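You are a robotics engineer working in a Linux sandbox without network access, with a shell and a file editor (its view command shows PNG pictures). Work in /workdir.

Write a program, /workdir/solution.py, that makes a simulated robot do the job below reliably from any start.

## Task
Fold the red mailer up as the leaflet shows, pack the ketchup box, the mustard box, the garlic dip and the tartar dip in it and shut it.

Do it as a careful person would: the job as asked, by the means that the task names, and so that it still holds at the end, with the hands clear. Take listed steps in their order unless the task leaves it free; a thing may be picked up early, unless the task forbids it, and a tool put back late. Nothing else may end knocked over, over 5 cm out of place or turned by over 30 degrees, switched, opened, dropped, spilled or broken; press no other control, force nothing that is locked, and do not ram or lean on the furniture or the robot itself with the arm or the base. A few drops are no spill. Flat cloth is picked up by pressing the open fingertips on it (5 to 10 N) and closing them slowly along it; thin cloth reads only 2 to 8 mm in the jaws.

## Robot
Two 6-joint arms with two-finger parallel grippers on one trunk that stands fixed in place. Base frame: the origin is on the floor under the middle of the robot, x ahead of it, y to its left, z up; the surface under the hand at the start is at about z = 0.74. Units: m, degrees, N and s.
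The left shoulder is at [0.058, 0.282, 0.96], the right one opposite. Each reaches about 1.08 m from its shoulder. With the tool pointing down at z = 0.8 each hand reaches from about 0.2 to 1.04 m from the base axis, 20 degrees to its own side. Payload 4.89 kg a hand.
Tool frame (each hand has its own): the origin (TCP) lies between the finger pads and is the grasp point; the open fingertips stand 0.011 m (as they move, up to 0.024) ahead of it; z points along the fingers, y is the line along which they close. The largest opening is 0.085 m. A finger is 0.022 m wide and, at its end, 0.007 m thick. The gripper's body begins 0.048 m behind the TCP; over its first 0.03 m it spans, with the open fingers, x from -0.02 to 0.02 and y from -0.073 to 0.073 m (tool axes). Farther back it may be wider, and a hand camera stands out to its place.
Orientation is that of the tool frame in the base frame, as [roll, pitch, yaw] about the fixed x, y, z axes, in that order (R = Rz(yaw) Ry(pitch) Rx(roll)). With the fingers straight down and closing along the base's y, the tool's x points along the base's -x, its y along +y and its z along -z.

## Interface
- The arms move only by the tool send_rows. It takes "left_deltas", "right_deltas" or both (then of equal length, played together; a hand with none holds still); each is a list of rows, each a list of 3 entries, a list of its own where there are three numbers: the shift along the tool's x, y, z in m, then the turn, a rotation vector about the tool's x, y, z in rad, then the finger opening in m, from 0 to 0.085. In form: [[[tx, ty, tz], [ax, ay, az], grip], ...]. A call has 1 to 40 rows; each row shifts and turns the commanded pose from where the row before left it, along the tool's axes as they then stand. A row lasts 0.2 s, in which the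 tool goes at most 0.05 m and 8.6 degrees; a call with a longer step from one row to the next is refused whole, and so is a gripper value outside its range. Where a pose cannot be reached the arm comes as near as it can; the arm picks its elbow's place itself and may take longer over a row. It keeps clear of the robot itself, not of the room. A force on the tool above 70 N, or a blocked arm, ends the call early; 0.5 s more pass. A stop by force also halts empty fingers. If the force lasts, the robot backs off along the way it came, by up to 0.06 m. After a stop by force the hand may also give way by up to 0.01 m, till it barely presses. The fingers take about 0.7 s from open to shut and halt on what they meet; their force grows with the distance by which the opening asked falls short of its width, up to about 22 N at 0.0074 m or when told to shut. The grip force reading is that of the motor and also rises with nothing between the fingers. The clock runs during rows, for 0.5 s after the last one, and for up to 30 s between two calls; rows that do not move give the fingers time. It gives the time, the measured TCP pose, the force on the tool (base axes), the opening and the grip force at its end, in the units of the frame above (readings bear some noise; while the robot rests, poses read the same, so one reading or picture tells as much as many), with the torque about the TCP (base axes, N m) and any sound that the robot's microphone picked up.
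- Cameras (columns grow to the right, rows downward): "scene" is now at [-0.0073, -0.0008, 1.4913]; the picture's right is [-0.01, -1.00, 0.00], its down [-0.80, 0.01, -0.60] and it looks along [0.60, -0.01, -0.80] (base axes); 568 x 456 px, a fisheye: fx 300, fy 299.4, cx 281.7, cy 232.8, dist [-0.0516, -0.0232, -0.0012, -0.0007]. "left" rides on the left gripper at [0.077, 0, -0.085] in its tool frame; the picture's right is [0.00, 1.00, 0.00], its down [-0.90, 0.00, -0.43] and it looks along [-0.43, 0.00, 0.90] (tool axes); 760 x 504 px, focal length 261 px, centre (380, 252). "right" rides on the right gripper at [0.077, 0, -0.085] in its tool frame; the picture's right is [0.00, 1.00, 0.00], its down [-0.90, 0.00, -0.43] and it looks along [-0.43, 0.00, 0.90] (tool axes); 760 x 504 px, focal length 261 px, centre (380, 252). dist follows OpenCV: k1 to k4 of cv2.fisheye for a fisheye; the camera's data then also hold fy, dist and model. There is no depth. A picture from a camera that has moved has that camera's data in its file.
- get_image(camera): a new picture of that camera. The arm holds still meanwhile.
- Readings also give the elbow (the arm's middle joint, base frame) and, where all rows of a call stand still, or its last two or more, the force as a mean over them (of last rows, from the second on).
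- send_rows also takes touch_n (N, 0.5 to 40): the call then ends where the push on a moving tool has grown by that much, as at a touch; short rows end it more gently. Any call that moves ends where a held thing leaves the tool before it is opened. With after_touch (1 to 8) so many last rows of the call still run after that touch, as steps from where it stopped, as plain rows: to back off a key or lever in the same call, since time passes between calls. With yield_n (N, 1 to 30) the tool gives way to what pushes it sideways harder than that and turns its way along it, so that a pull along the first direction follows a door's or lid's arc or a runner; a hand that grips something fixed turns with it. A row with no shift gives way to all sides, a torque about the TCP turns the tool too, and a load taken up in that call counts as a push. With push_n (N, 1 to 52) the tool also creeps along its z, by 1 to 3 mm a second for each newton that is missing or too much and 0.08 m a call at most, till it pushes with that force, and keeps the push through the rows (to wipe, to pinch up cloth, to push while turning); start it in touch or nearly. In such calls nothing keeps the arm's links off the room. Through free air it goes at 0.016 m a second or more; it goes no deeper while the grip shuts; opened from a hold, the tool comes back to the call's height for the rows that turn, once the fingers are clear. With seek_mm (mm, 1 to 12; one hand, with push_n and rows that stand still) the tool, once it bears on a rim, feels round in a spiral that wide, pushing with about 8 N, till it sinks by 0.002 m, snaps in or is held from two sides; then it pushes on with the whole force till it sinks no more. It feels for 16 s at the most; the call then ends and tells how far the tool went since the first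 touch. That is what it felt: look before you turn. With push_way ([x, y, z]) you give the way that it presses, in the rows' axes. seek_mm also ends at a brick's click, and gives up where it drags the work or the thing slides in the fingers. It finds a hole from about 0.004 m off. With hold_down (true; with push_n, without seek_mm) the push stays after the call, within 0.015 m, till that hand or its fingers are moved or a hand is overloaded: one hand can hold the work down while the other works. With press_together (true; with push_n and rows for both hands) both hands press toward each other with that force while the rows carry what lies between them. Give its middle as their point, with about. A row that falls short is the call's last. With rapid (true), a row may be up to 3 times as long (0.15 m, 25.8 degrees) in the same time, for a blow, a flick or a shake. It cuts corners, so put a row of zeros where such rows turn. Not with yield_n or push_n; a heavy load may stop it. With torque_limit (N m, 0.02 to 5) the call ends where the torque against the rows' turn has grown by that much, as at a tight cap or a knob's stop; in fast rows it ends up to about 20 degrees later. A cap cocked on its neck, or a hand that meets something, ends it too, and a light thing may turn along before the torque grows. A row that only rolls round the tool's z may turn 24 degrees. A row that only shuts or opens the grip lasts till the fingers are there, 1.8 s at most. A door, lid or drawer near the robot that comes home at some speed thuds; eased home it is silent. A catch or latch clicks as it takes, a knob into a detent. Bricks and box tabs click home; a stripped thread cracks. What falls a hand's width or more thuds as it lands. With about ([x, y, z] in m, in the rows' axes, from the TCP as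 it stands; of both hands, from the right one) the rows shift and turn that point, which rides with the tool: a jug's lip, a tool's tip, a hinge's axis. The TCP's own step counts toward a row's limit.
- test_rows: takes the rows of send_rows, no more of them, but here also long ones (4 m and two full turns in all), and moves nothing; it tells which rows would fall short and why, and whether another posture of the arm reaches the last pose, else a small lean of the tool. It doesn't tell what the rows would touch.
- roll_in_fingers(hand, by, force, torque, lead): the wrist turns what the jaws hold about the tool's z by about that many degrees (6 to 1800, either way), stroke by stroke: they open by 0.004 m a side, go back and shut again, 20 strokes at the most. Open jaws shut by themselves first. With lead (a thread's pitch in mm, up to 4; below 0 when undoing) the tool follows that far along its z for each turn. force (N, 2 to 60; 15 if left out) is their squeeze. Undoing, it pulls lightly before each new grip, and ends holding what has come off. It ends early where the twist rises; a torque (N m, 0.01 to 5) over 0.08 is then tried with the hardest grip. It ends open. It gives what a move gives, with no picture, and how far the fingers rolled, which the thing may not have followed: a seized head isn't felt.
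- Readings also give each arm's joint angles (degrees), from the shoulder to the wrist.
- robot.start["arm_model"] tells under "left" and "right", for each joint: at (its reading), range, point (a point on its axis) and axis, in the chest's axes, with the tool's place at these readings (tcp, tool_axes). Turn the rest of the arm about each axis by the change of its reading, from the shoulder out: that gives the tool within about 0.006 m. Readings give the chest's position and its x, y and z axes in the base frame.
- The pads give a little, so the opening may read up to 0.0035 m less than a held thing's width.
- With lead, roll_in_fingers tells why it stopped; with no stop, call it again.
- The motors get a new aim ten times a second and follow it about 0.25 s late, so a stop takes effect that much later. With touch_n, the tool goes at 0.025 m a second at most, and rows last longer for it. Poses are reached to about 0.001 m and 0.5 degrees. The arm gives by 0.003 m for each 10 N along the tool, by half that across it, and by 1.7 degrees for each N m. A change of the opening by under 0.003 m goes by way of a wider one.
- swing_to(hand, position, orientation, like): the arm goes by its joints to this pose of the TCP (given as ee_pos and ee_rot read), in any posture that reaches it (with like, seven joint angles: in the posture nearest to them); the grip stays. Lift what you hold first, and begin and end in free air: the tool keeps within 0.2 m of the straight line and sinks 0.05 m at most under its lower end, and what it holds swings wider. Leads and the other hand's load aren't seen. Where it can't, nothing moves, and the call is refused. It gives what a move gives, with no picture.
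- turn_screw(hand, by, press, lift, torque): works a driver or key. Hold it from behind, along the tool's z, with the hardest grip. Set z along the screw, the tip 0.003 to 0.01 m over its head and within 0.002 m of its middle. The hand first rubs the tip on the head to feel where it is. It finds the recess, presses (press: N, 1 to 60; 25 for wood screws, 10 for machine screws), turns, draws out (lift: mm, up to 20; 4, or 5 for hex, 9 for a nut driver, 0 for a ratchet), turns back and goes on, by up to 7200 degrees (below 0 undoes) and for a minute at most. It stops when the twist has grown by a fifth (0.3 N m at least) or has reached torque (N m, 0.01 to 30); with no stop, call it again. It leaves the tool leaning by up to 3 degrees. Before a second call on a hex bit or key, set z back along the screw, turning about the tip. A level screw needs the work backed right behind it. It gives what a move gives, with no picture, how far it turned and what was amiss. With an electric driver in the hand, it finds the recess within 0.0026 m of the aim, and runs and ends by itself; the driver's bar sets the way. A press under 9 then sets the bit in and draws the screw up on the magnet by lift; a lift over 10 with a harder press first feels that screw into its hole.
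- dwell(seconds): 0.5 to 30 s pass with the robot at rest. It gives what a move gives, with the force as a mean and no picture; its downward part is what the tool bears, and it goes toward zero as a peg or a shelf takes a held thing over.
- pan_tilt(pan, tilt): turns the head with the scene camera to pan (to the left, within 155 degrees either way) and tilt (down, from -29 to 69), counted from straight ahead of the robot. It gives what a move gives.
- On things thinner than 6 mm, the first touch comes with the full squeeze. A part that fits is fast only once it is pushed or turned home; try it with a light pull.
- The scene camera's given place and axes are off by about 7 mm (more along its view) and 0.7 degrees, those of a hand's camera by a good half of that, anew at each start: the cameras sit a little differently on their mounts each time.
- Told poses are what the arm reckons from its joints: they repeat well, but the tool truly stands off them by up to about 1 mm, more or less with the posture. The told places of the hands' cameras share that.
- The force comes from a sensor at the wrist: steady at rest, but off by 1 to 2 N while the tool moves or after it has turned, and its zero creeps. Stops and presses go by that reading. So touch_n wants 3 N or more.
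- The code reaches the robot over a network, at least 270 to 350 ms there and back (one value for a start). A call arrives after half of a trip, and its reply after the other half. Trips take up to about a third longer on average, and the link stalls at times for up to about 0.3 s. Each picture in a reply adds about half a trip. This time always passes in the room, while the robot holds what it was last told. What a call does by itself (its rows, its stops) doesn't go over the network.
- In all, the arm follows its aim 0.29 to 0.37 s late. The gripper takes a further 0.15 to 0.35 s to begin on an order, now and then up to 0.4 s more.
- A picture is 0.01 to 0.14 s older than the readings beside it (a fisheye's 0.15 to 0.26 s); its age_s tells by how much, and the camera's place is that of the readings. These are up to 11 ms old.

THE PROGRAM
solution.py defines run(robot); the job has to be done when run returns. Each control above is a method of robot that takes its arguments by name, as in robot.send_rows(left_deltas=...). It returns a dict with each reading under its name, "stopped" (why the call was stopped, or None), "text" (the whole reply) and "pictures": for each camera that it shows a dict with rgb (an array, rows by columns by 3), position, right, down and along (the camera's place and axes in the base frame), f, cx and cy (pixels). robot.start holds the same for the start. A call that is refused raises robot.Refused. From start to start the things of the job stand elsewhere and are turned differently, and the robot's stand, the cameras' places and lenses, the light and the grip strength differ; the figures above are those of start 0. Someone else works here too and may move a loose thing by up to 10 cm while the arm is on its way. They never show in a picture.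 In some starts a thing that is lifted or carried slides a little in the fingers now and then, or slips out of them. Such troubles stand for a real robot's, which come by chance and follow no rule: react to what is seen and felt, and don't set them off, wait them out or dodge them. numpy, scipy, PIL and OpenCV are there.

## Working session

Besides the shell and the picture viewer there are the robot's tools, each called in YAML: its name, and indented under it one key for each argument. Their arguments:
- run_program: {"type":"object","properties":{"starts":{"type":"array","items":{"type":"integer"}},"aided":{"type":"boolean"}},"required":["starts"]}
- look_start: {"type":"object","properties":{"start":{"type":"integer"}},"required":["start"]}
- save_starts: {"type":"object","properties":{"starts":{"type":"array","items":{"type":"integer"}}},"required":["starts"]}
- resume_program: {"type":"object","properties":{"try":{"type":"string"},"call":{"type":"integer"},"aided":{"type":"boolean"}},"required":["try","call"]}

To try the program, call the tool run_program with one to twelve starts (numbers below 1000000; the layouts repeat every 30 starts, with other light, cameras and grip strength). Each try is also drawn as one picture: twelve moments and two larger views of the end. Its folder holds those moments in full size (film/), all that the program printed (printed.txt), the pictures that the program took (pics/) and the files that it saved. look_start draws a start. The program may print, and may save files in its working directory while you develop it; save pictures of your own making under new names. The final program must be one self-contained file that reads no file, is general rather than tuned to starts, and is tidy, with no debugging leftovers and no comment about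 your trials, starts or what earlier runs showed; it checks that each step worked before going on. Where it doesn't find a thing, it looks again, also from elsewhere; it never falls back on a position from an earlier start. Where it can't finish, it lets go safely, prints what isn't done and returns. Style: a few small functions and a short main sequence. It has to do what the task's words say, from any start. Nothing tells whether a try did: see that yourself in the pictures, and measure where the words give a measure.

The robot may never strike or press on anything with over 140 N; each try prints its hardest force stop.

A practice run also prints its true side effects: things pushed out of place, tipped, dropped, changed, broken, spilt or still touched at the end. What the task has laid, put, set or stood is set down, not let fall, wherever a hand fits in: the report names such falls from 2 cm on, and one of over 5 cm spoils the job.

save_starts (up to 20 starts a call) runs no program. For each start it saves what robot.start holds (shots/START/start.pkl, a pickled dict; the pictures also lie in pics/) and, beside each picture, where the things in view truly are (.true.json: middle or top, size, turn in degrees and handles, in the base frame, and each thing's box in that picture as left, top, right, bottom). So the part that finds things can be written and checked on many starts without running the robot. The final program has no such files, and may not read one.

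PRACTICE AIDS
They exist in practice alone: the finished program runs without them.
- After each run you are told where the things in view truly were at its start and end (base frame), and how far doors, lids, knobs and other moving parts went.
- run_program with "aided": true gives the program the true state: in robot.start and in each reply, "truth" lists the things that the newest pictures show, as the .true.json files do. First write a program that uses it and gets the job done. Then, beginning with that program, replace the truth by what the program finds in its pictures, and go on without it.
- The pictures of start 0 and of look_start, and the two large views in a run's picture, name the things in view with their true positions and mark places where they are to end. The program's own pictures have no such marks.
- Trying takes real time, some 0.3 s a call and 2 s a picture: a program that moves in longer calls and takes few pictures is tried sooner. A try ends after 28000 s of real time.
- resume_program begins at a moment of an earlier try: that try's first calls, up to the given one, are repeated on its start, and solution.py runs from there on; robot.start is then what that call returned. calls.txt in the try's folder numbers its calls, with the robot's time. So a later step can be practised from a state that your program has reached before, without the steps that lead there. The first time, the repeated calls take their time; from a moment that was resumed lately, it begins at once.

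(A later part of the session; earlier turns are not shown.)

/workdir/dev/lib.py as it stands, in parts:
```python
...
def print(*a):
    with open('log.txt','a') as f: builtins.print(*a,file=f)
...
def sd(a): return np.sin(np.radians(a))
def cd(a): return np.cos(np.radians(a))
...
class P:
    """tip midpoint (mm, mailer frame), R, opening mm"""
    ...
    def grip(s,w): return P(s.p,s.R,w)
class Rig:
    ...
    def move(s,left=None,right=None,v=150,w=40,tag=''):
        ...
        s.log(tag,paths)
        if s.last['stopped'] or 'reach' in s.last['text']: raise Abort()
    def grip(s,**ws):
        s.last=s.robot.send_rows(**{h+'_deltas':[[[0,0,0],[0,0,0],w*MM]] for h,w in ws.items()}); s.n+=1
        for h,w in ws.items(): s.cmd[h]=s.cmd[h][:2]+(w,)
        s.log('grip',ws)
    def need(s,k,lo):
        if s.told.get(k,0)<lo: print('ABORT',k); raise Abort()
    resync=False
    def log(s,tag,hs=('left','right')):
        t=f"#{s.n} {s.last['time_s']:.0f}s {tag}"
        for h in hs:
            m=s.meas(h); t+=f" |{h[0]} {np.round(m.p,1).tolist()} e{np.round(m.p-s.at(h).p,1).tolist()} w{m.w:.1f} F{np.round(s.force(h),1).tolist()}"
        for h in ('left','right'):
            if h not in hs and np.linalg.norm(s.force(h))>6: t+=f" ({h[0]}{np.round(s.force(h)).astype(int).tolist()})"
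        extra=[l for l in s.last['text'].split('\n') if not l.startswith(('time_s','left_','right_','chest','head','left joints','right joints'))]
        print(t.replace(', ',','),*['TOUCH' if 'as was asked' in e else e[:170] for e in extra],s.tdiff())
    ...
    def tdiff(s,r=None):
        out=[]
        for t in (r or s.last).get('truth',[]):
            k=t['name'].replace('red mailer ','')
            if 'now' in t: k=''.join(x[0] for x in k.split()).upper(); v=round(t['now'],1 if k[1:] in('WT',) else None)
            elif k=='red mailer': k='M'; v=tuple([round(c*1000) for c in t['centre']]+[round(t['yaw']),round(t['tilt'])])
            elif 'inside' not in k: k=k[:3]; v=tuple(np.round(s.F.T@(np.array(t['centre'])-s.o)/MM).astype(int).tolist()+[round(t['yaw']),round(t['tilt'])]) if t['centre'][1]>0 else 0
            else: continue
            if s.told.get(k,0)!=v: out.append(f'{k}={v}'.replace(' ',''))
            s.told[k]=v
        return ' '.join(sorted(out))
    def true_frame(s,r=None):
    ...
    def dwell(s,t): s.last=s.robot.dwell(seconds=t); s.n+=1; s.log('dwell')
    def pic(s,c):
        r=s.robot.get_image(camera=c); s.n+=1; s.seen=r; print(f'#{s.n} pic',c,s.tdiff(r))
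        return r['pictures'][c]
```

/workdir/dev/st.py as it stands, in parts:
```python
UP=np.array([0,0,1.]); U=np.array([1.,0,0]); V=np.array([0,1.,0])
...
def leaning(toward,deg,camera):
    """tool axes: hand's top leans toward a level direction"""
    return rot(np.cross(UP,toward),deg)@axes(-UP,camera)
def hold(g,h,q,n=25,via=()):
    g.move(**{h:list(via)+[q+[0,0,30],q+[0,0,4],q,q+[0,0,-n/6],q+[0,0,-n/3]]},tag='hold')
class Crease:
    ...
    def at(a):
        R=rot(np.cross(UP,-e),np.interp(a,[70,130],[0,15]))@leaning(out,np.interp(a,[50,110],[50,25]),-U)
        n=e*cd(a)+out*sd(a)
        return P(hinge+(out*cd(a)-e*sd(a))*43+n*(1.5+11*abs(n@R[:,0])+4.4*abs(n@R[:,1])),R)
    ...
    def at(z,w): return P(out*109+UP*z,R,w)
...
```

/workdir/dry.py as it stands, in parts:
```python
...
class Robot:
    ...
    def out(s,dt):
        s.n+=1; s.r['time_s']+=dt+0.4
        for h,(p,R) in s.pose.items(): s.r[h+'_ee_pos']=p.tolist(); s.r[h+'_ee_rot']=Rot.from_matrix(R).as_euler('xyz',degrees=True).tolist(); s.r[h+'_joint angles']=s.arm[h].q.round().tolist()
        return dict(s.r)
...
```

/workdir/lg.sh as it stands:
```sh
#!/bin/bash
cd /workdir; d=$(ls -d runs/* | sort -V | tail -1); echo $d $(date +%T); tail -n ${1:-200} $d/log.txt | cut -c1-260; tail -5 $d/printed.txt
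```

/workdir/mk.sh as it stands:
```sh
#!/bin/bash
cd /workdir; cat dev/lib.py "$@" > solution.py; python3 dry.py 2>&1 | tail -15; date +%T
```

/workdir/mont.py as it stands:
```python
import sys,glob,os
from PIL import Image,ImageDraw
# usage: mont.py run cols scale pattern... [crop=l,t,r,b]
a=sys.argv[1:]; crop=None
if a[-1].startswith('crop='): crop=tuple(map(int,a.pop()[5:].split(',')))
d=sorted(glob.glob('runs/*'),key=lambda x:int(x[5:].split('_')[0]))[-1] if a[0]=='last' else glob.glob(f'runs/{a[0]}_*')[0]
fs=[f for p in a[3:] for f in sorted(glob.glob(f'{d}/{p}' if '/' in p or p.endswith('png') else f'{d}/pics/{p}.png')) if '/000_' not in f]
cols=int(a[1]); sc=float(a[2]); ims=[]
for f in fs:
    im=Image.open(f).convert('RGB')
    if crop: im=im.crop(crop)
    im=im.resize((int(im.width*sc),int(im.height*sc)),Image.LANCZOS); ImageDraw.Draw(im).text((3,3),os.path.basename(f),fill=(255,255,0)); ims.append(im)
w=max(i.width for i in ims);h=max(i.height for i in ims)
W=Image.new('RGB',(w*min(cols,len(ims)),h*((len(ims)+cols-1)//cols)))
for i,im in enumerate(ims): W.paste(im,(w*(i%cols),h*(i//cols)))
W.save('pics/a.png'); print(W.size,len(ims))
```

```bash
cd /workdir && ./lg.sh && python3 mont.py last 3 0.66 '*'
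```

```text
runs/046_start9 23:58:39
#1 pic right BW=84 FW=84 L=-21 LBE=90 LFE=90 LIW=99 LOW=90 LWT=80.2 M=(489,188,741,-85,0) RWT=79.1 TF=38 ket=(499,130,13,5,0) mus=(525,222,13,96,0)
#2 413s  |r [72.9,-569.8,15.3] e[-2.3,-0.2,2.3] w70.0 F[-2.2,-0.6,2.1] ket=(5,-59,13,5,0) mus=(39,31,13,96,0)
#3 415s grip |r [72.9,-569.9,11.2] e[-2.3,-0.3,5.9] w51.3 F[-2.6,-0.4,2.2] 
#4 422s  |r [-7.1,-0.0,24.1] e[-1.1,-0.0,3.3] w51.3 F[-2.4,-1.1,2.0] RFE=90 RIW=100 ROW=90
#5 424s  |r [-6.0,0.5,16.9] e[-0.0,0.5,16.1] w51.3 F[-7.6,-6.5,27.6] M=(489,189,741,-85,0) ket=(5,-58,13,5,0) mus=(40,32,13,96,0)
#6 426s grip |r [-6.4,0.9,18.9] e[-0.4,0.9,13.4] w58.7 F[-2.5,-0.9,2.4] ket=(6,-58,13,5,0) mus=(43,31,13,98,0)
#7 pic right gar=(-7,1,13,49,0)
#8 429s  |r [-6.6,0.3,136.0] e[-0.6,0.3,0.5] w58.7 F[-2.0,-1.5,2.2] mus=(43,31,13,99,0)
#9 435s  |r [133.7,-511.6,15.4] e[-1.8,-0.1,2.4] w70.8 F[-2.5,-1.0,2.5] 
#10 437s grip |r [133.4,-511.6,11.0] e[-2.0,-0.1,5.7] w51.3 F[-2.4,-1.1,2.5] 
#11 444s  |r [-6.9,56.4,24.7] e[-0.9,-0.6,3.9] w51.3 F[-2.2,-1.0,2.1] tar=(-6,56,32,50,0)
#12 446s  |r [-5.8,57.5,16.7] e[0.2,0.5,15.9] w51.3 F[-8.9,-6.8,26.0] M=(490,189,741,-85,0) gar=(-6,2,13,49,0) mus=(44,32,13,98,0) tar=(-6,58,24,50,2)
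#13 448s grip |r [-6.0,57.9,18.5] e[-0.0,0.9,13.0] w58.7 F[-2.5,-1.1,2.0] M=(489,189,741,-85,0) gar=(-7,2,13,49,0) mus=(47,33,13,95,0) tar=(-7,58,13,50,0)
#14 pic right 
#15 451s  |r [-6.2,57.4,135.8] e[-0.2,0.4,0.3] w58.7 F[-1.9,-0.9,2.0] 
#16 pic right 
#17 455s  |l [0.1,249.9,259.8] e[0.1,-0.1,-0.2] w60.1 F[4.1,-0.8,1.8] |r [-20.0,-149.1,261.9] e[-0.0,0.9,1.9] w59.6 F[-2.3,-0.7,2.0] gar=(-7,1,13,49,0) ket=(6,-59,13,5,0) mus=(47,32,13,95,0) tar=(-7,57,13,50,0)
#19 459s  |l [129.7,149.9,181.6] e[-0.4,0.0,0.8] w60.1 F[3.6,-0.6,1.9] |r [129.4,-150.1,181.7] e[-0.7,-0.2,1.0] w59.6 F[-2.7,-1.7,1.2] 
#20 461s  |l [113.5,132.6,148.8] e[-0.2,-0.4,0.3] w60.1 F[2.9,-0.9,1.4] |r [112.5,-133.2,149.2] e[-1.1,-0.2,0.8] w59.6 F[-2.7,-1.8,1.0] 
#21 pic left 
#22 463s  |l [113.9,132.7,148.9] e[0.3,-0.3,0.5] w15.6 F[3.1,-0.9,0.7] |r [113.0,-133.1,149.0] e[-0.7,-0.1,0.6] w15.2 F[-3.3,-1.8,1.0] 
#23 465s grip |l [113.8,132.7,148.9] e[0.1,-0.4,0.3] w2.9 F[3.0,-0.7,1.1] |r [113.2,-133.0,148.9] e[-0.6,0.1,0.3] w2.9 F[-2.6,-1.9,0.7] M=(489,189,742,-85,0) gar=(-7,1,14,49,0) ket=(5,-59,13,5,0) mus=(47,32,14,95,0) tar=(-7,57,14,50,0)
#24 469s  |l [37.8,95.7,161.3] e[0.1,-0.0,0.3] w2.9 F[1.2,0.3,2.3] |r [37.1,-95.7,162.0] e[-0.6,0.1,1.0] w2.9 F[1.0,-2.6,-0.8] L=4 LLW=92 M=(490,189,743,-85,1) gar=(-8,0,15,49,1) ket=(5,-59,15,5,1) mus=(47,31,16,95,1) tar=(-8,57,15,50,1)
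#25 pic scene M=(489,189,743,-85,1) ket=(4,-59,15,5,1)
#26 472s  |l [38.9,95.2,146.2] e[-0.4,-0.6,0.7] w3.3 F[1.4,0.8,1.7] |r [38.3,-96.2,146.5] e[-1.0,-0.5,1.0] w2.9 F[1.2,-1.6,0.1] L=22 M=(515,191,743,-85,1) gar=(16,0,15,49,1) ket=(29,-59,14,5,1) mus=(73,31,15,95,1) tar=(16,57,14,49,1)
#27 474s  |l [42.3,95.4,134.2] e[-0.3,-0.3,0.4] w3.3 F[-0.5,0.4,1.4] |r [42.3,-96.1,134.8] e[-0.3,-0.3,1.0] w2.9 F[1.9,-2.4,0.8] L=32 M=(530,192,742,-85,1) gar=(30,-1,14,49,1) ket=(44,-59,14,5,1) mus=(88,31,15,95,1) tar=(30,57,14,50,1)
#28 476s  |l [48.9,95.9,117.9] e[-0.7,0.2,0.7] w2.9 F[0.1,-0.3,2.4] |r [48.7,-95.5,117.8] e[-0.8,0.2,0.5] w2.9 F[1.2,-1.9,0.7] L=44 M=(548,194,742,-85,0) RWT=79.0 gar=(47,1,14,49,0) ket=(61,-57,14,5,0) mus=(106,32,14,95,0) tar=(47,57,14,50,0)
#29 pic left RLW=92 ket=(61,-58,13,5,0)
#30 pic scene 
#31 478s grip |l [49.3,94.8,117.3] e[-0.4,-1.0,0.1] w20.0 F[1.2,-1.6,1.6] |r [48.8,-95.8,118.6] e[-0.9,-0.1,1.3] w20.0 F[1.4,-0.4,1.1] L=29 LLW=83 M=(548,194,741,-85,0) RBE=90 RLW=84 gar=(47,0,13,49,0) mus=(106,31,13,95,0) tar=(46,56,13,50,0)
#32 480s  |l [-14.4,97.2,146.8] e[-0.7,-0.5,0.0] w20.0 F[1.3,-2.9,0.5] |r [-14.5,-97.8,148.4] e[-0.7,-0.1,1.5] w20.0 F[1.4,0.4,1.6] L=16 LLW=53 M=(505,190,741,-84,0) RLW=66 gar=(3,1,13,50,0) ket=(18,-58,13,6,0) mus=(62,33,13,96,0) tar=(2,57,13,51,0)
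#33 pic left 
#34 pic scene 
(1503, 1328) 11
```

View /workdir/pics/a.png

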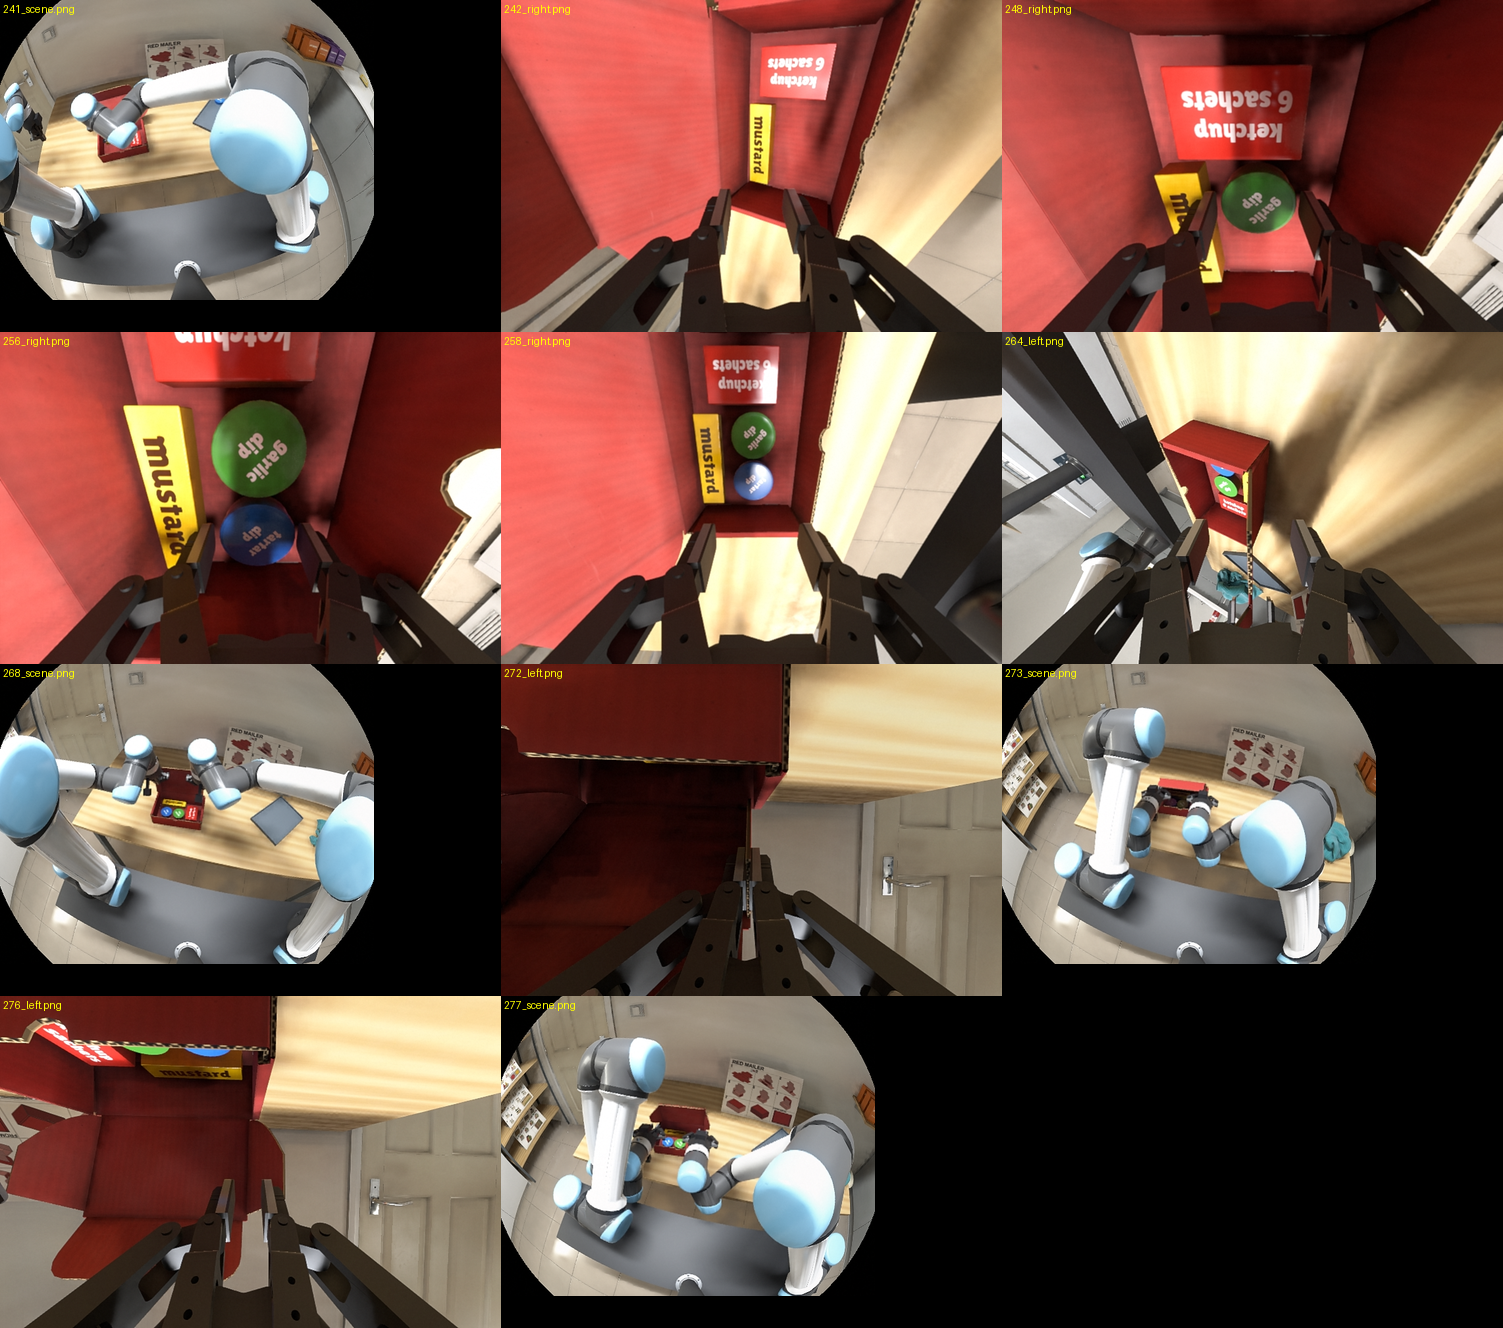

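```bash
cd /workdir
cat >> dev/st.py <<'E'
def on_lid(phi,s=110,v=-30,lean=10):
    return P(np.array([73.7,v,70])+s*(UP*sd(phi)-U*cd(phi))+1.5*(U*sd(phi)+UP*cd(phi))+U*11,leaning(-V,lean,-U),0)
E
cat > dev/e3.py <<'E'
def main(g):
    g.pic('scene'); g.true_frame(g.seen)
    g.grip(right=14)
    a=g.at('right'); b=a-a.R[:,2]*50
    g.move(right=[b],v=60)
    g.move(right=[b+[-20,-80,20],on_lid(52)+[-60,-150,70],on_lid(52)+[0,0,60],on_lid(58)])
    g.move(right=on_lid(52),v=30)
    g.grip(left=14); a=g.at('left'); b=a-a.R[:,2]*50
    g.move(left=[b],v=60)
    g.move(left=[b+[-20,80,20],P([-20,230,150],leaning(V,20,V),0)]); g.pic('left')
    now=52
    for phi in (40,30,18):
        g.move(right=[on_lid(a) for a in np.linspace(now,phi,5)],v=40)
        if phi<40: g.move(right=[on_lid(a) for a in np.linspace(phi,50,5)],v=40); g.pic('left')
        now=50
    g.dwell(10); g.pic('scene')
E
python3 - <<'E'
s=open('/workdir/dev/lib.py').read()
s=s.replace("elif 'inside' not in k:","elif 'inside' not in k and s.items:").replace("    resync=False","    items=False")
open('/workdir/dev/lib.py','w').write(s)
E
./mk.sh dev/st.py dev/e3.py
```

```text
  call 4 {'arms': ((-0.067), 24)}
  call 5 {'arms': ((-0.057), 0)}
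  call 6 {'arms': ((-0.053), 0)}
  call 7 {'arms': ((-0.053), 1)}
  call 8 {'arms': ((-0.042), 0)}
dry 9 ok: calls 18 time 43
23:59:09
```

resume_program:
  try: "runs/046_start9"
  call: 214
  aided: true

```text
start 9: the program ran to its end; ended at 492 s after 8 calls; force stops 0; side effects: sampler lid is still touched; picture: runs/047_start9/film.png
truly, at the start (base frame, m): red mailer middle [0.483, 0.184, 0.741], turned -85.0 degrees; ketchup box middle [0.513, -0.283, 0.758], turned 139.0 degrees; red mailer inside top [0.487, 0.184, 0.743], turned -85.0 degrees; mustard box middle [0.576, -0.226, 0.758], turned 139.0 degrees; garlic dip middle [0.613, -0.373, 0.758], turned 49.0 degrees; tartar dip middle [0.668, -0.31, 0.758], turned 49.0 degrees; red mailer back wall middle [0.584, 0.192, 0.741], turned to -0.0 degrees (shut 90.0, open 0.0); red mailer right back ear middle [0.594, 0.058, 0.741], turned to 0.0 degrees (shut 90.0, open 0.0); red mailer right outer wall middle [0.495, 0.041, 0.741], turned to 0.0 degrees (shut 90.0, open 0.0); red mailer right wall top middle [0.498, 0.003, 0.741], turned to 0.0 degrees (shut 90.0, open 0.0); red mailer lid middle [0.683, 0.201, 0.741], turned to 0.0 degrees (shut 90.0, open 0.0); red mailer right lid wing middle [0.694, 0.078, 0.741], turned to 0.0 degrees (shut 90.0, open 0.0); red mailer right inner wall middle [0.501, -0.034, 0.741], turned to 0.0 degrees (shut 90.0, open 0.0); red mailer front wall middle [0.383, 0.175, 0.741], turned to 0.0 degrees (shut 90.0, open 0.0); red mailer right front ear middle [0.395, 0.041, 0.741], turned to -0.0 degrees (shut 90.0, open 0.0); red mailer left back ear middle [0.571, 0.327, 0.741], turned to 0.0 degrees (shut 90.0, open 0.0)
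truly, at the end (base frame, m): red mailer middle [0.547, 0.192, 0.741], turned -86.0 degrees; ketchup box middle [0.553, 0.135, 0.753], turned 4.0 degrees; red mailer inside top [0.551, 0.193, 0.743], turned -86.0 degrees; mustard box middle [0.591, 0.228, 0.753], turned 94.0 degrees; garlic dip middle [0.534, 0.192, 0.753], turned 49.0 degrees; tartar dip middle [0.53, 0.249, 0.753], turned 49.0 degrees; red mailer tuck flap middle [0.512, 0.19, 0.922], turned to 38.4 degrees (shut 90.0, open 0.0); red mailer lid middle [0.58, 0.195, 0.862], turned to 41.5 degrees (shut 90.0, open 0.0); red mailer left lid wing middle [0.552, 0.291, 0.848], turned to 87.1 degrees (shut 90.0, open 0.0); red mailer right wall top middle [0.555, 0.088, 0.811], turned to 79.0 degrees (shut 90.0, open 0.0); red mailer left inner wall middle [0.539, 0.294, 0.778], turned to 99.1 degrees (shut 90.0, open 0.0); red mailer left outer wall middle [0.539, 0.301, 0.776], turned to 89.6 degrees (shut 90.0, open 0.0); red mailer back wall middle [0.616, 0.198, 0.776], turned to 85.0 degrees (shut 90.0, open 0.0); red mailer right inner wall middle [0.554, 0.091, 0.778], turned to 100.3 degrees (shut 90.0, open 0.0); red mailer front wall middle [0.477, 0.187, 0.776], turned to 84.2 degrees (shut 90.0, open 0.0)
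truly, parts that move: red mailer back wall turns from 90 (shut) to 0 (open) degrees: -0 at the start, -0 to 85 on the way, 85 at the end; red mailer right back ear turns from 90 (shut) to 0 (open) degrees: 0 at the start, 0 to 89.6 on the way, 89.6 at the end; red mailer right outer wall turns from 90 (shut) to 0 (open) degrees: 0 at the start, 0 to 89.7 on the way, 89.6 at the end; red mailer right wall top turns from 90 (shut) to 0 (open) degrees: 0 at the start, 0 to 79.1 on the way, 79 at the end; red mailer lid turns from 90 (shut) to 0 (open) degrees: 0 at the start, -21 to 43.4 on the way, 41.5 at the end; red mailer right lid wing turns from 90 (shut) to 0 (open) degrees: 0 at the start, 0 to 92.2 on the way, 87.3 at the end; red mailer right inner wall turns from 90 (shut) to 0 (open) degrees: 0 at the start, 0 to 100.3 on the way, 100.3 at the end; red mailer front wall turns from 90 (shut) to 0 (open) degrees: 0 at the start, 0 to 84.2 on the way, 84.2 at the end
```

```bash
cd /workdir && ./lg.sh && python3 mont.py last 3 0.6 '*left'
```

```text
runs/047_start9 00:02:54
#1 pic scene LFE=90 LIW=99 LLW=92 LOW=90 LWT=80.2 M=(548,194,742,-85,0) RFE=90 RIW=100 RLW=92 ROW=90 RWT=79.0
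#2 479s grip |r [-10.2,-95.7,118.5] e[0.0,0.3,1.1] w14.1 F[1.4,0.2,1.0] M=(548,194,741,-85,0) RLW=88
#3 481s  |r [-56.1,-94.8,140.2] e[-0.8,0.4,1.1] w14.1 F[1.5,0.7,1.2] L=43 LBE=90 TF=38
#4 486s  |r [26.8,-29.4,164.7] e[-0.9,0.6,0.6] w0.0 F[-0.3,-0.5,1.0] FW=84 M=(548,193,741,-85,0)
#5 487s  |r [17.9,-30.0,159.0] e[-0.2,-0.0,1.4] w0.0 F[0.2,-0.1,0.3] 
#6 489s grip |l [-10.1,95.0,117.4] e[-0.1,-0.7,0.0] w14.1 F[0.9,-2.2,0.6] L=42 LLW=87 RLW=87
#7 491s  |l [-54.7,94.2,138.7] e[0.6,-0.6,0.2] w14.1 F[1.8,-2.2,0.8] M=(547,193,741,-85,0)
#8 492s  |l [-58.8,111.8,143.4] e[-38.8,-118.2,-6.6] w14.1 F[2.0,-2.7,0.5] left hand out of reach, approached as far as the arm can: row 1 (row 1: the arm would meet the robot's body; short by 0.01 m and 0.0 degrees) BW=85 M=(547,192,741,-86,0)Traceback (most recent call last):
  File "/workdir/mont.py", line 13, in <module>
    w=max(i.width for i in ims);h=max(i.height for i in ims)
ValueError: max() iterable argument is empty
```

View /workdir/pics/a.png

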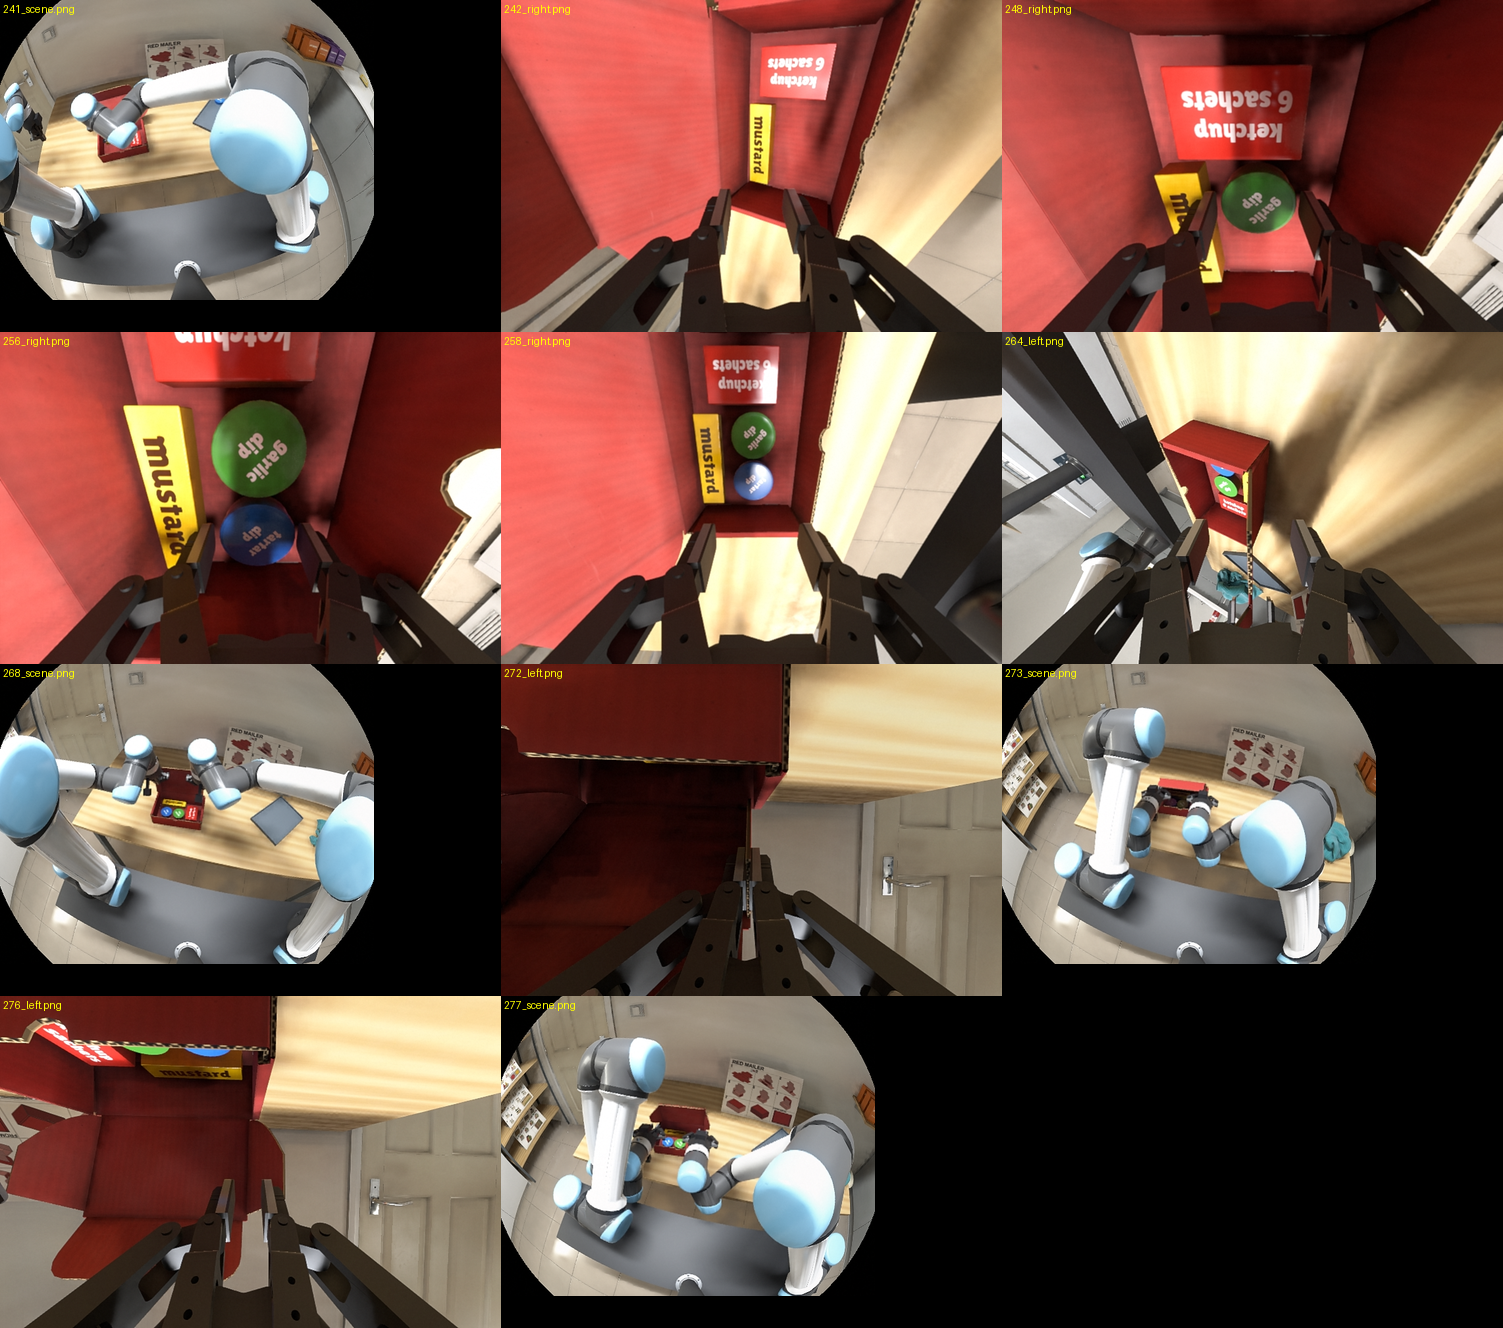

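```bash
cd /workdir && cat > dev/e3.py <<'E'
def main(g):
    g.pic('scene'); g.true_frame(g.seen)
    g.move(left=[P([-20,230,170],leaning(-U,30,-U),0),P([-20,230,150],leaning(V,20,V),0)]); g.pic('left')
    now=52
    for phi in (40,30,18):
        g.move(right=[on_lid(a) for a in np.linspace(now,phi,5)],v=40)
        if phi<40: g.move(right=[on_lid(a) for a in np.linspace(phi,50,5)],v=40); g.pic('left')
        now=50 if phi<40 else 40
    g.dwell(10); g.pic('scene')
E
./mk.sh dev/st.py dev/e3.py
```

```text
  call 2 {'left near trunk': (0.126)}
dry 9 ok: calls 13 time 44
00:03:03
```

resume_program:
  try: "runs/047_start9"
  call: 221
  aided: true

```text
start 9: the program ran to its end; ended at 521 s after 12 calls; force stops 0; side effects: none; picture: runs/048_start9/film.png
truly, at the start (base frame, m): red mailer middle [0.483, 0.184, 0.741], turned -85.0 degrees; ketchup box middle [0.513, -0.283, 0.758], turned 139.0 degrees; red mailer inside top [0.487, 0.184, 0.743], turned -85.0 degrees; mustard box middle [0.576, -0.226, 0.758], turned 139.0 degrees; garlic dip middle [0.613, -0.373, 0.758], turned 49.0 degrees; tartar dip middle [0.668, -0.31, 0.758], turned 49.0 degrees; red mailer back wall middle [0.584, 0.192, 0.741], turned to -0.0 degrees (shut 90.0, open 0.0); red mailer right back ear middle [0.594, 0.058, 0.741], turned to 0.0 degrees (shut 90.0, open 0.0); red mailer right outer wall middle [0.495, 0.041, 0.741], turned to 0.0 degrees (shut 90.0, open 0.0); red mailer right wall top middle [0.498, 0.003, 0.741], turned to 0.0 degrees (shut 90.0, open 0.0); red mailer lid middle [0.683, 0.201, 0.741], turned to 0.0 degrees (shut 90.0, open 0.0); red mailer right lid wing middle [0.694, 0.078, 0.741], turned to 0.0 degrees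 (shut 90.0, open 0.0); red mailer right inner wall middle [0.501, -0.034, 0.741], turned to 0.0 degrees (shut 90.0, open 0.0); red mailer front wall middle [0.383, 0.175, 0.741], turned to 0.0 degrees (shut 90.0, open 0.0); red mailer right front ear middle [0.395, 0.041, 0.741], turned to -0.0 degrees (shut 90.0, open 0.0); red mailer left back ear middle [0.571, 0.327, 0.741], turned to 0.0 degrees (shut 90.0, open 0.0)
truly, at the end (base frame, m): red mailer middle [0.544, 0.192, 0.741], turned -87.0 degrees; ketchup box middle [0.55, 0.134, 0.753], turned 4.0 degrees; red mailer inside top [0.548, 0.192, 0.743], turned -87.0 degrees; garlic dip middle [0.532, 0.192, 0.753], turned 48.0 degrees; tartar dip middle [0.528, 0.248, 0.753], turned 48.0 degrees; red mailer lid middle [0.565, 0.193, 0.854], turned to 51.2 degrees (shut 90.0, open 0.0); red mailer tuck flap middle [0.486, 0.188, 0.899], turned to 38.4 degrees (shut 90.0, open 0.0); red mailer right lid wing middle [0.553, 0.094, 0.835], turned to 88.2 degrees (shut 90.0, open 0.0); red mailer right wall top middle [0.55, 0.087, 0.811], turned to 79.0 degrees (shut 90.0, open 0.0); red mailer back wall middle [0.612, 0.196, 0.776], turned to 87.0 degrees (shut 90.0, open 0.0); red mailer left lid wing middle [0.542, 0.29, 0.835], turned to 88.2 degrees (shut 90.0, open 0.0); red mailer right outer wall middle [0.55, 0.083, 0.776], turned to 89.7 degrees (shut 90.0, open 0.0); red mailer left wall top middle [0.538, 0.297, 0.811], turned to 80.2 degrees (shut 90.0, open 0.0); red mailer front wall middle [0.474, 0.188, 0.776], turned to 84.2 degrees (shut 90.0, open 0.0); red mailer left front ear middle [0.498, 0.294, 0.778], turned to 89.6 degrees (shut 90.0, open 0.0); red mailer left outer wall middle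 [0.537, 0.3, 0.776], turned to 89.6 degrees (shut 90.0, open 0.0)
truly, parts that move: red mailer back wall turns from 90 (shut) to 0 (open) degrees: -0 at the start, -0 to 87 on the way, 87 at the end; red mailer right back ear turns from 90 (shut) to 0 (open) degrees: 0 at the start, 0 to 89.6 on the way, 89.6 at the end; red mailer right outer wall turns from 90 (shut) to 0 (open) degrees: 0 at the start, 0 to 89.7 on the way, 89.7 at the end; red mailer right wall top turns from 90 (shut) to 0 (open) degrees: 0 at the start, 0 to 79 on the way, 79 at the end; red mailer lid turns from 90 (shut) to 0 (open) degrees: 0 at the start, 0 to 73.4 on the way, 51.2 at the end; red mailer right lid wing turns from 90 (shut) to 0 (open) degrees: 0 at the start, 0 to 91.8 on the way, 88.2 at the end; red mailer right inner wall turns from 90 (shut) to 0 (open) degrees: 0 at the start, 0 to 100.3 on the way, 100.3 at the end; red mailer front wall turns from 90 (shut) to 0 (open) degrees: 0 at the start, 0 to 84.2 on the way, 84.2 at the end
```

```bash
cd /workdir && ./lg.sh
```

```text
runs/048_start9 00:05:24
#1 pic scene FW=84 L=42 LFE=90 LIW=99 LLW=87 LOW=90 LWT=80.2 M=(547,193,741,-85,0) RLW=87 RWT=79.0 TF=38
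#2 496s  |l [-20.2,229.9,149.6] e[-0.2,-0.1,-0.4] w0.0 F[3.5,-2.1,1.2] BW=85 L=40 M=(544,192,741,-87,0) RBE=90 RIW=100 ROW=90
#3 pic left RFE=90
#4 498s  |r [0.9,-29.4,141.9] e[-0.5,0.6,0.0] w0.0 F[1.2,0.7,3.5] BW=86 L=51 LLW=88 RLW=88
#5 500s  |r [-9.8,-29.6,127.1] e[0.1,0.4,0.8] w0.0 F[1.0,-1.7,3.0] L=61
#6 503s  |r [14.1,-29.6,155.0] e[-1.0,0.4,-0.3] w0.0 F[0.1,-0.4,0.3] L=48
#7 pic left 
#8 506s  |r [-20.1,-28.7,105.6] e[-0.6,1.3,0.1] w0.0 F[-0.1,0.6,3.4] BW=87 L=73 LLW=89 RLW=89
#9 509s  |r [15.0,-29.3,154.6] e[-0.1,0.7,-0.7] w0.0 F[-0.8,-0.3,0.6] L=51 LLW=88 RLW=88
#10 pic left 
#11 520s dwell |l [-20.1,229.8,149.6] e[-0.1,-0.2,-0.4] w0.0 F[4.3,-2.4,1.0] |r [14.8,-29.4,154.4] e[-0.3,0.6,-0.9] w0.0 F[-0.4,-0.4,0.4] 
#12 pic scene 
```

```bash
cd /workdir
cat >> dev/st.py <<'E'
def on_flap(phi,tf,r=30,v=-10):
    b=phi-tf
    return P(np.array([73,v,70])+129.6*(UP*sd(phi)-U*cd(phi))+r*(UP*sd(b)-U*cd(b))+(U*sd(b)+UP*cd(b))*(1.5+4.4*abs(sd(b+22))),leaning(-U,22,-V),0)
def tuck(g):
    hold(g,'left',P([0,109,73.5],leaning(V,25,-U),0),27)
    g.move(right=[on_flap(45,38)+[0,0,50],on_flap(48,38)])
    g.move(right=[on_flap(*a) for a in ((42,38),(40,50),(38,60),(36,70))],v=40)
    g.move(right=[on_flap(*a) for a in ((34,80),(33,90),(32,99))],v=40)
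    g.move(right=[on_flap(*a) for a in ((27,99),(23,98),(16,94))],v=40); g.pic('right')
    g.move(right=[g.at('right')+[-20,0,5]])
    g.move(right=[g.at('right')+[0,0,60],on_lid(32,115,-10),on_lid(20,115,-10)])
    for phi in (10,4,0,-2,-4): g.move(right=on_lid(phi,115,-10),v=30)
    g.move(right=on_lid(30,115,-10),v=30); g.pic('right')
E
cat > dev/e3.py <<'E'
def main(g):
    g.pic('scene'); g.true_frame(g.seen)
    tuck(g)
    g.move(left=P([-20,230,150],leaning(V,20,V),0),right=P([-20,-230,150],leaning(-V,20,-V),0)); g.dwell(10); g.pic('left'); g.pic('scene')
E
./mk.sh dev/st.py dev/e3.py
```

```text
dry 9 ok: calls 20 time 46
00:05:42
```

resume_program:
  try: "runs/048_start9"
  call: 233
  aided: true

```text
start 9: the program ran to its end; ended at 567 s after 20 calls; force stops 0; side effects: none; picture: runs/049_start9/film.png
truly, at the start (base frame, m): red mailer middle [0.483, 0.184, 0.741], turned -85.0 degrees; ketchup box middle [0.513, -0.283, 0.758], turned 139.0 degrees; red mailer inside top [0.487, 0.184, 0.743], turned -85.0 degrees; mustard box middle [0.576, -0.226, 0.758], turned 139.0 degrees; garlic dip middle [0.613, -0.373, 0.758], turned 49.0 degrees; tartar dip middle [0.668, -0.31, 0.758], turned 49.0 degrees; red mailer back wall middle [0.584, 0.192, 0.741], turned to -0.0 degrees (shut 90.0, open 0.0); red mailer right back ear middle [0.594, 0.058, 0.741], turned to 0.0 degrees (shut 90.0, open 0.0); red mailer right outer wall middle [0.495, 0.041, 0.741], turned to 0.0 degrees (shut 90.0, open 0.0); red mailer right wall top middle [0.498, 0.003, 0.741], turned to 0.0 degrees (shut 90.0, open 0.0); red mailer lid middle [0.683, 0.201, 0.741], turned to 0.0 degrees (shut 90.0, open 0.0); red mailer right lid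 wing middle [0.694, 0.078, 0.741], turned to 0.0 degrees (shut 90.0, open 0.0); red mailer right inner wall middle [0.501, -0.034, 0.741], turned to 0.0 degrees (shut 90.0, open 0.0); red mailer front wall middle [0.383, 0.175, 0.741], turned to 0.0 degrees (shut 90.0, open 0.0); red mailer right front ear middle [0.395, 0.041, 0.741], turned to -0.0 degrees (shut 90.0, open 0.0); red mailer left back ear middle [0.571, 0.327, 0.741], turned to 0.0 degrees (shut 90.0, open 0.0)
truly, at the end (base frame, m): red mailer left wall top middle [0.539, 0.296, 0.811], turned to 81.7 degrees (shut 90.0, open 0.0); red mailer right wall top middle [0.555, 0.086, 0.811], turned to 78.6 degrees (shut 90.0, open 0.0); red mailer right front ear middle [0.515, 0.083, 0.778], turned to 89.6 degrees (shut 90.0, open 0.0); red mailer left back ear middle [0.578, 0.299, 0.777], turned to 89.6 degrees (shut 90.0, open 0.0); red mailer left outer wall middle [0.539, 0.299, 0.776], turned to 89.6 degrees (shut 90.0, open 0.0); red mailer right outer wall middle [0.555, 0.083, 0.776], turned to 89.7 degrees (shut 90.0, open 0.0); red mailer left front ear middle [0.499, 0.293, 0.778], turned to 89.6 degrees (shut 90.0, open 0.0); red mailer lid middle [0.554, 0.191, 0.808], turned to 96.0 degrees (shut 90.0, open 0.0); red mailer front wall middle [0.477, 0.185, 0.776], turned to 84.2 degrees (shut 90.0, open 0.0); red mailer tuck flap middle [0.486, 0.186, 0.775], turned to 82.9 degrees (shut 90.0, open 0.0); red mailer back wall middle [0.616, 0.196, 0.776], turned to 86.0 degrees (shut 90.0, open 0.0); sampler tray middle [0.588, -0.296, 0.748], turned 49.0 degrees; mailer leaflet middle [0.864, -0.172, 0.873], turned -91.0 degrees
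truly, parts that move: red mailer back wall turns from 90 (shut) to 0 (open) degrees: -0 at the start, -0 to 87 on the way, 86 at the end; red mailer right back ear turns from 90 (shut) to 0 (open) degrees: 0 at the start, 0 to 89.6 on the way, 89.6 at the end; red mailer right outer wall turns from 90 (shut) to 0 (open) degrees: 0 at the start, 0 to 89.7 on the way, 89.7 at the end; red mailer right wall top turns from 90 (shut) to 0 (open) degrees: 0 at the start, 0 to 79 on the way, 78.6 at the end; red mailer lid turns from 90 (shut) to 0 (open) degrees: 0 at the start, 0 to 96.1 on the way, 96 at the end; red mailer right lid wing turns from 90 (shut) to 0 (open) degrees: 0 at the start, 0 to 89.2 on the way, 89.2 at the end; red mailer right inner wall turns from 90 (shut) to 0 (open) degrees: 0 at the start, 0 to 100.7 on the way, 100.7 at the end; red mailer front wall turns from 90 (shut) to 0 (open) degrees: 0 at the start, 0 to 84.2 on the way, 84.2 at the end
```

```bash
cd /workdir && ./lg.sh
```

```text
runs/049_start9 00:08:59
#1 pic scene BW=87 FW=84 L=51 LLW=88 LWT=80.2 M=(544,192,741,-87,0) RBE=90 RIW=100 RLW=88 RWT=79.0 TF=38
#2 525s hold |l [-0.4,108.8,72.4] e[-0.4,-0.2,7.9] w0.0 F[-5.1,-0.2,22.7] LFE=90 LIW=99 LOW=90 M=(544,191,741,-87,0)
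#3 529s  |r [-43.1,-10.3,176.0] e[-0.5,-0.3,0.7] w0.0 F[-1.8,-1.5,3.2] (l[-4,0,23]) 
#4 531s  |r [-59.4,-10.4,133.2] e[-1.3,-0.4,1.8] w0.0 F[-3.9,-3.0,5.9] (l[-3,-1,21]) L=57 TF=69
#5 533s  |r [-56.0,-11.0,115.4] e[-3.1,-1.0,2.5] w0.0 F[-6.6,-4.2,6.8] (l[-2,-1,21]) L=62 M=(546,191,742,-86,0) TF=92
#6 536s  |r [-64.9,-10.7,78.3] e[-2.1,-0.7,0.9] w0.0 F[-4.7,-2.7,5.2] (l[0,-3,23]) BW=86 L=74 LLW=89 M=(547,190,741,-86,0) RLW=89 TF=94
#7 pic right RFE=90
#8 537s  |r [-83.4,-10.9,82.5] e[-0.5,-0.9,0.1] w0.0 F[-1.4,-1.4,2.6] (l[0,-3,22]) TF=93
#9 541s  |r [-22.9,-10.3,112.3] e[-0.1,-0.3,1.6] w0.0 F[1.4,-0.6,2.9] (l[-1,-2,22]) M=(547,191,741,-86,0) RWT=78.9
#10 543s  |r [-28.3,-10.5,92.6] e[0.0,-0.5,1.2] w0.0 F[1.8,-1.4,3.2] (l[-1,-3,22]) L=84 LWT=80.7 TF=91
#11 544s  |r [-30.4,-10.0,80.4] e[-0.5,0.0,0.9] w0.0 F[0.7,0.7,2.8] (l[-1,-2,22]) L=90 LIW=98 LWT=81.2 TF=88
#12 546s  |r [-30.9,-10.5,72.6] e[-0.6,-0.5,1.1] w0.0 F[0.9,1.1,3.4] (l[0,-2,22]) L=94 LWT=81.6 RWT=78.7 TF=85
#13 547s  |r [-31.0,-10.1,68.5] e[-0.8,-0.1,1.1] w0.0 F[0.7,0.4,2.8] (l[0,-2,22]) L=96 LWT=81.7 RWT=78.6 TF=83
#14 548s  |r [-31.0,-10.2,68.0] e[-0.8,-0.2,4.6] w0.0 F[-2.2,-2.1,8.4] (l[0,-2,22]) 
#15 551s  |r [-14.9,-10.9,129.3] e[-0.7,-0.9,0.5] w0.0 F[0.3,-0.1,-0.1] (l[0,-2,22]) 
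#16 pic right 
#17 555s  |l [-20.0,230.1,150.0] e[0.0,0.1,0.0] w0.0 F[5.3,-0.9,1.4] |r [-20.5,-230.1,150.5] e[-0.5,-0.1,0.5] w0.0 F[-1.6,-1.7,1.5] RIW=101 ROW=90
#18 566s dwell |l [-20.1,230.0,150.2] e[-0.1,-0.0,0.2] w0.0 F[5.0,-0.5,1.4] |r [-20.4,-229.9,150.5] e[-0.4,0.1,0.5] w0.0 F[-1.5,-1.7,1.7] 
#19 pic left LBE=90
#20 pic scene 
```

```bash
cd /workdir
cp -r dev dev_ok049; cat rect.py; python3 - <<'E'
import json,glob,numpy as np
for n in range(30):
    T={}
    for f in glob.glob(f'/workdir/shots/{n}/pics/*true.json'):
        for t in json.load(open(f))['things']: T[t['name']]=t
    o=[f"{k[:9]}({t['centre'][0]:.2f},{t['centre'][1]:.2f},{t['yaw']+(90 if k=='red mailer' else 0):.0f})" for k,t in T.items() if 'centre' in t and 'yaw' in t and not any(x in k for x in('box','dip'))]
    print(n,*sorted(o))
E
```

```text
import json,numpy as np,cv2
d='runs/003_start2/pics/'
def rect(n,u0,u1,v0,v1,s):
    c=json.load(open(d+n+'.json')); im=cv2.imread(d+n+'.png')
    U,V=np.meshgrid(np.arange(u1,u0,-1/s),np.arange(v1,v0,-1/s),indexing='ij')
    P=np.stack([0.3813+U/1000,0.1864+V/1000,0*U+0.743],-1)-c['position']
    z=P@c['along']; o=cv2.remap(im,(c['cx']+c['f']*(P@c['right'])/z).astype('f4'),(c['cy']+c['f']*(P@c['down'])/z).astype('f4'),cv2.INTER_CUBIC)
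    for u in range(-140,340,20):
        y=int((u1-u)*s); cv2.putText(o,str(u),(0,y),0,0.35,(0,0,0))
        for v in range(-260,260,20): cv2.circle(o,(int((v1-v)*s),y),1,(255,0,0),-1)
    for v in range(-260,260,20): cv2.putText(o,str(v),(int((v1-v)*s),10),0,0.35,(0,0,0))
    return o
a=rect('013_left',-150,110,-270,30,3); b=rect('015_left',80,340,-190,30,3)
cv2.imwrite('pics/a.png',np.hstack([a,b]))
0 red maile(0.43,0.23,24) sampler t(0.55,-0.26,152)
1 mailer le(0.78,-0.10,-88) red maile(0.41,0.35,-18) sampler t(0.49,-0.11,105)
2 mailer le(0.72,-0.28,-87) red maile(0.38,0.19,0) sampler t(0.43,-0.25,-58)
3 red maile(0.52,0.07,50) sampler t(0.56,-0.28,62)
4 mailer le(0.76,-0.24,-91) red maile(0.42,0.19,-24)
5 mailer le(0.68,-0.11,-95) red maile(0.43,0.35,-23) sampler t(0.38,-0.13,-144)
6 mailer le(0.85,-0.16,-93) red maile(0.46,0.17,10) sampler t(0.58,-0.23,-106)
7 mailer le(0.72,-0.17,-91) red maile(0.45,0.23,22) sampler t(0.40,-0.18,-170)
8 mailer le(0.76,-0.20,-91) red maile(0.44,0.23,53) sampler t(0.50,-0.20,96)
9 red maile(0.48,0.18,5)
10 mailer le(0.82,-0.02,-89) red maile(0.47,0.34,36) sampler t(0.58,-0.11,164)
11 mailer le(0.79,-0.19,-99) red maile(0.49,0.24,3) sampler t(0.53,-0.27,176)
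12 mailer le(0.73,-0.22,-84) red maile(0.45,0.24,5) sampler t(0.47,-0.36,89)
13 mailer le(0.73,-0.21,-104) red maile(0.50,0.20,143) sampler t(0.41,-0.28,80)
14 red maile(0.51,0.23,-22) sampler t(0.63,-0.20,-158)
15 red maile(0.52,0.15,-32) sampler t(0.52,-0.27,129)
16 mailer le(0.82,-0.20,-77) red maile(0.49,0.18,27)
17 mailer le(0.77,-0.25,-94) red maile(0.44,0.23,-14) sampler t(0.41,-0.22,26)
18 red maile(0.48,0.15,-6) sampler t(0.61,-0.27,-167)
19 mailer le(0.82,-0.17,-87) red maile(0.47,0.24,-16) sampler t(0.53,-0.14,76)
20 mailer le(0.73,-0.31,-77) red maile(0.42,0.22,22)
21 mailer le(0.75,-0.14,-92) red maile(0.49,0.26,16)
22 mailer le(0.77,-0.12,-81) red maile(0.45,0.26,21)
23 mailer le(0.74,-0.17,-87) red maile(0.42,0.26,14)
24 red maile(0.53,0.24,16) sampler t(0.55,-0.23,-143)
25 mailer le(0.76,-0.25,-90) red maile(0.38,0.14,15) sampler t(0.49,-0.34,-70)
26 mailer le(0.74,-0.15,-84) red maile(0.36,0.23,-5) sampler t(0.45,-0.17,101)
27 mailer le(0.75,-0.15,-73) red maile(0.41,0.32,11)
28 red maile(0.57,0.30,117) sampler t(0.56,-0.20,164)
29 mailer le(0.87,-0.15,-95) red maile(0.64,0.27,33) sampler t(0.55,-0.16,93)
```

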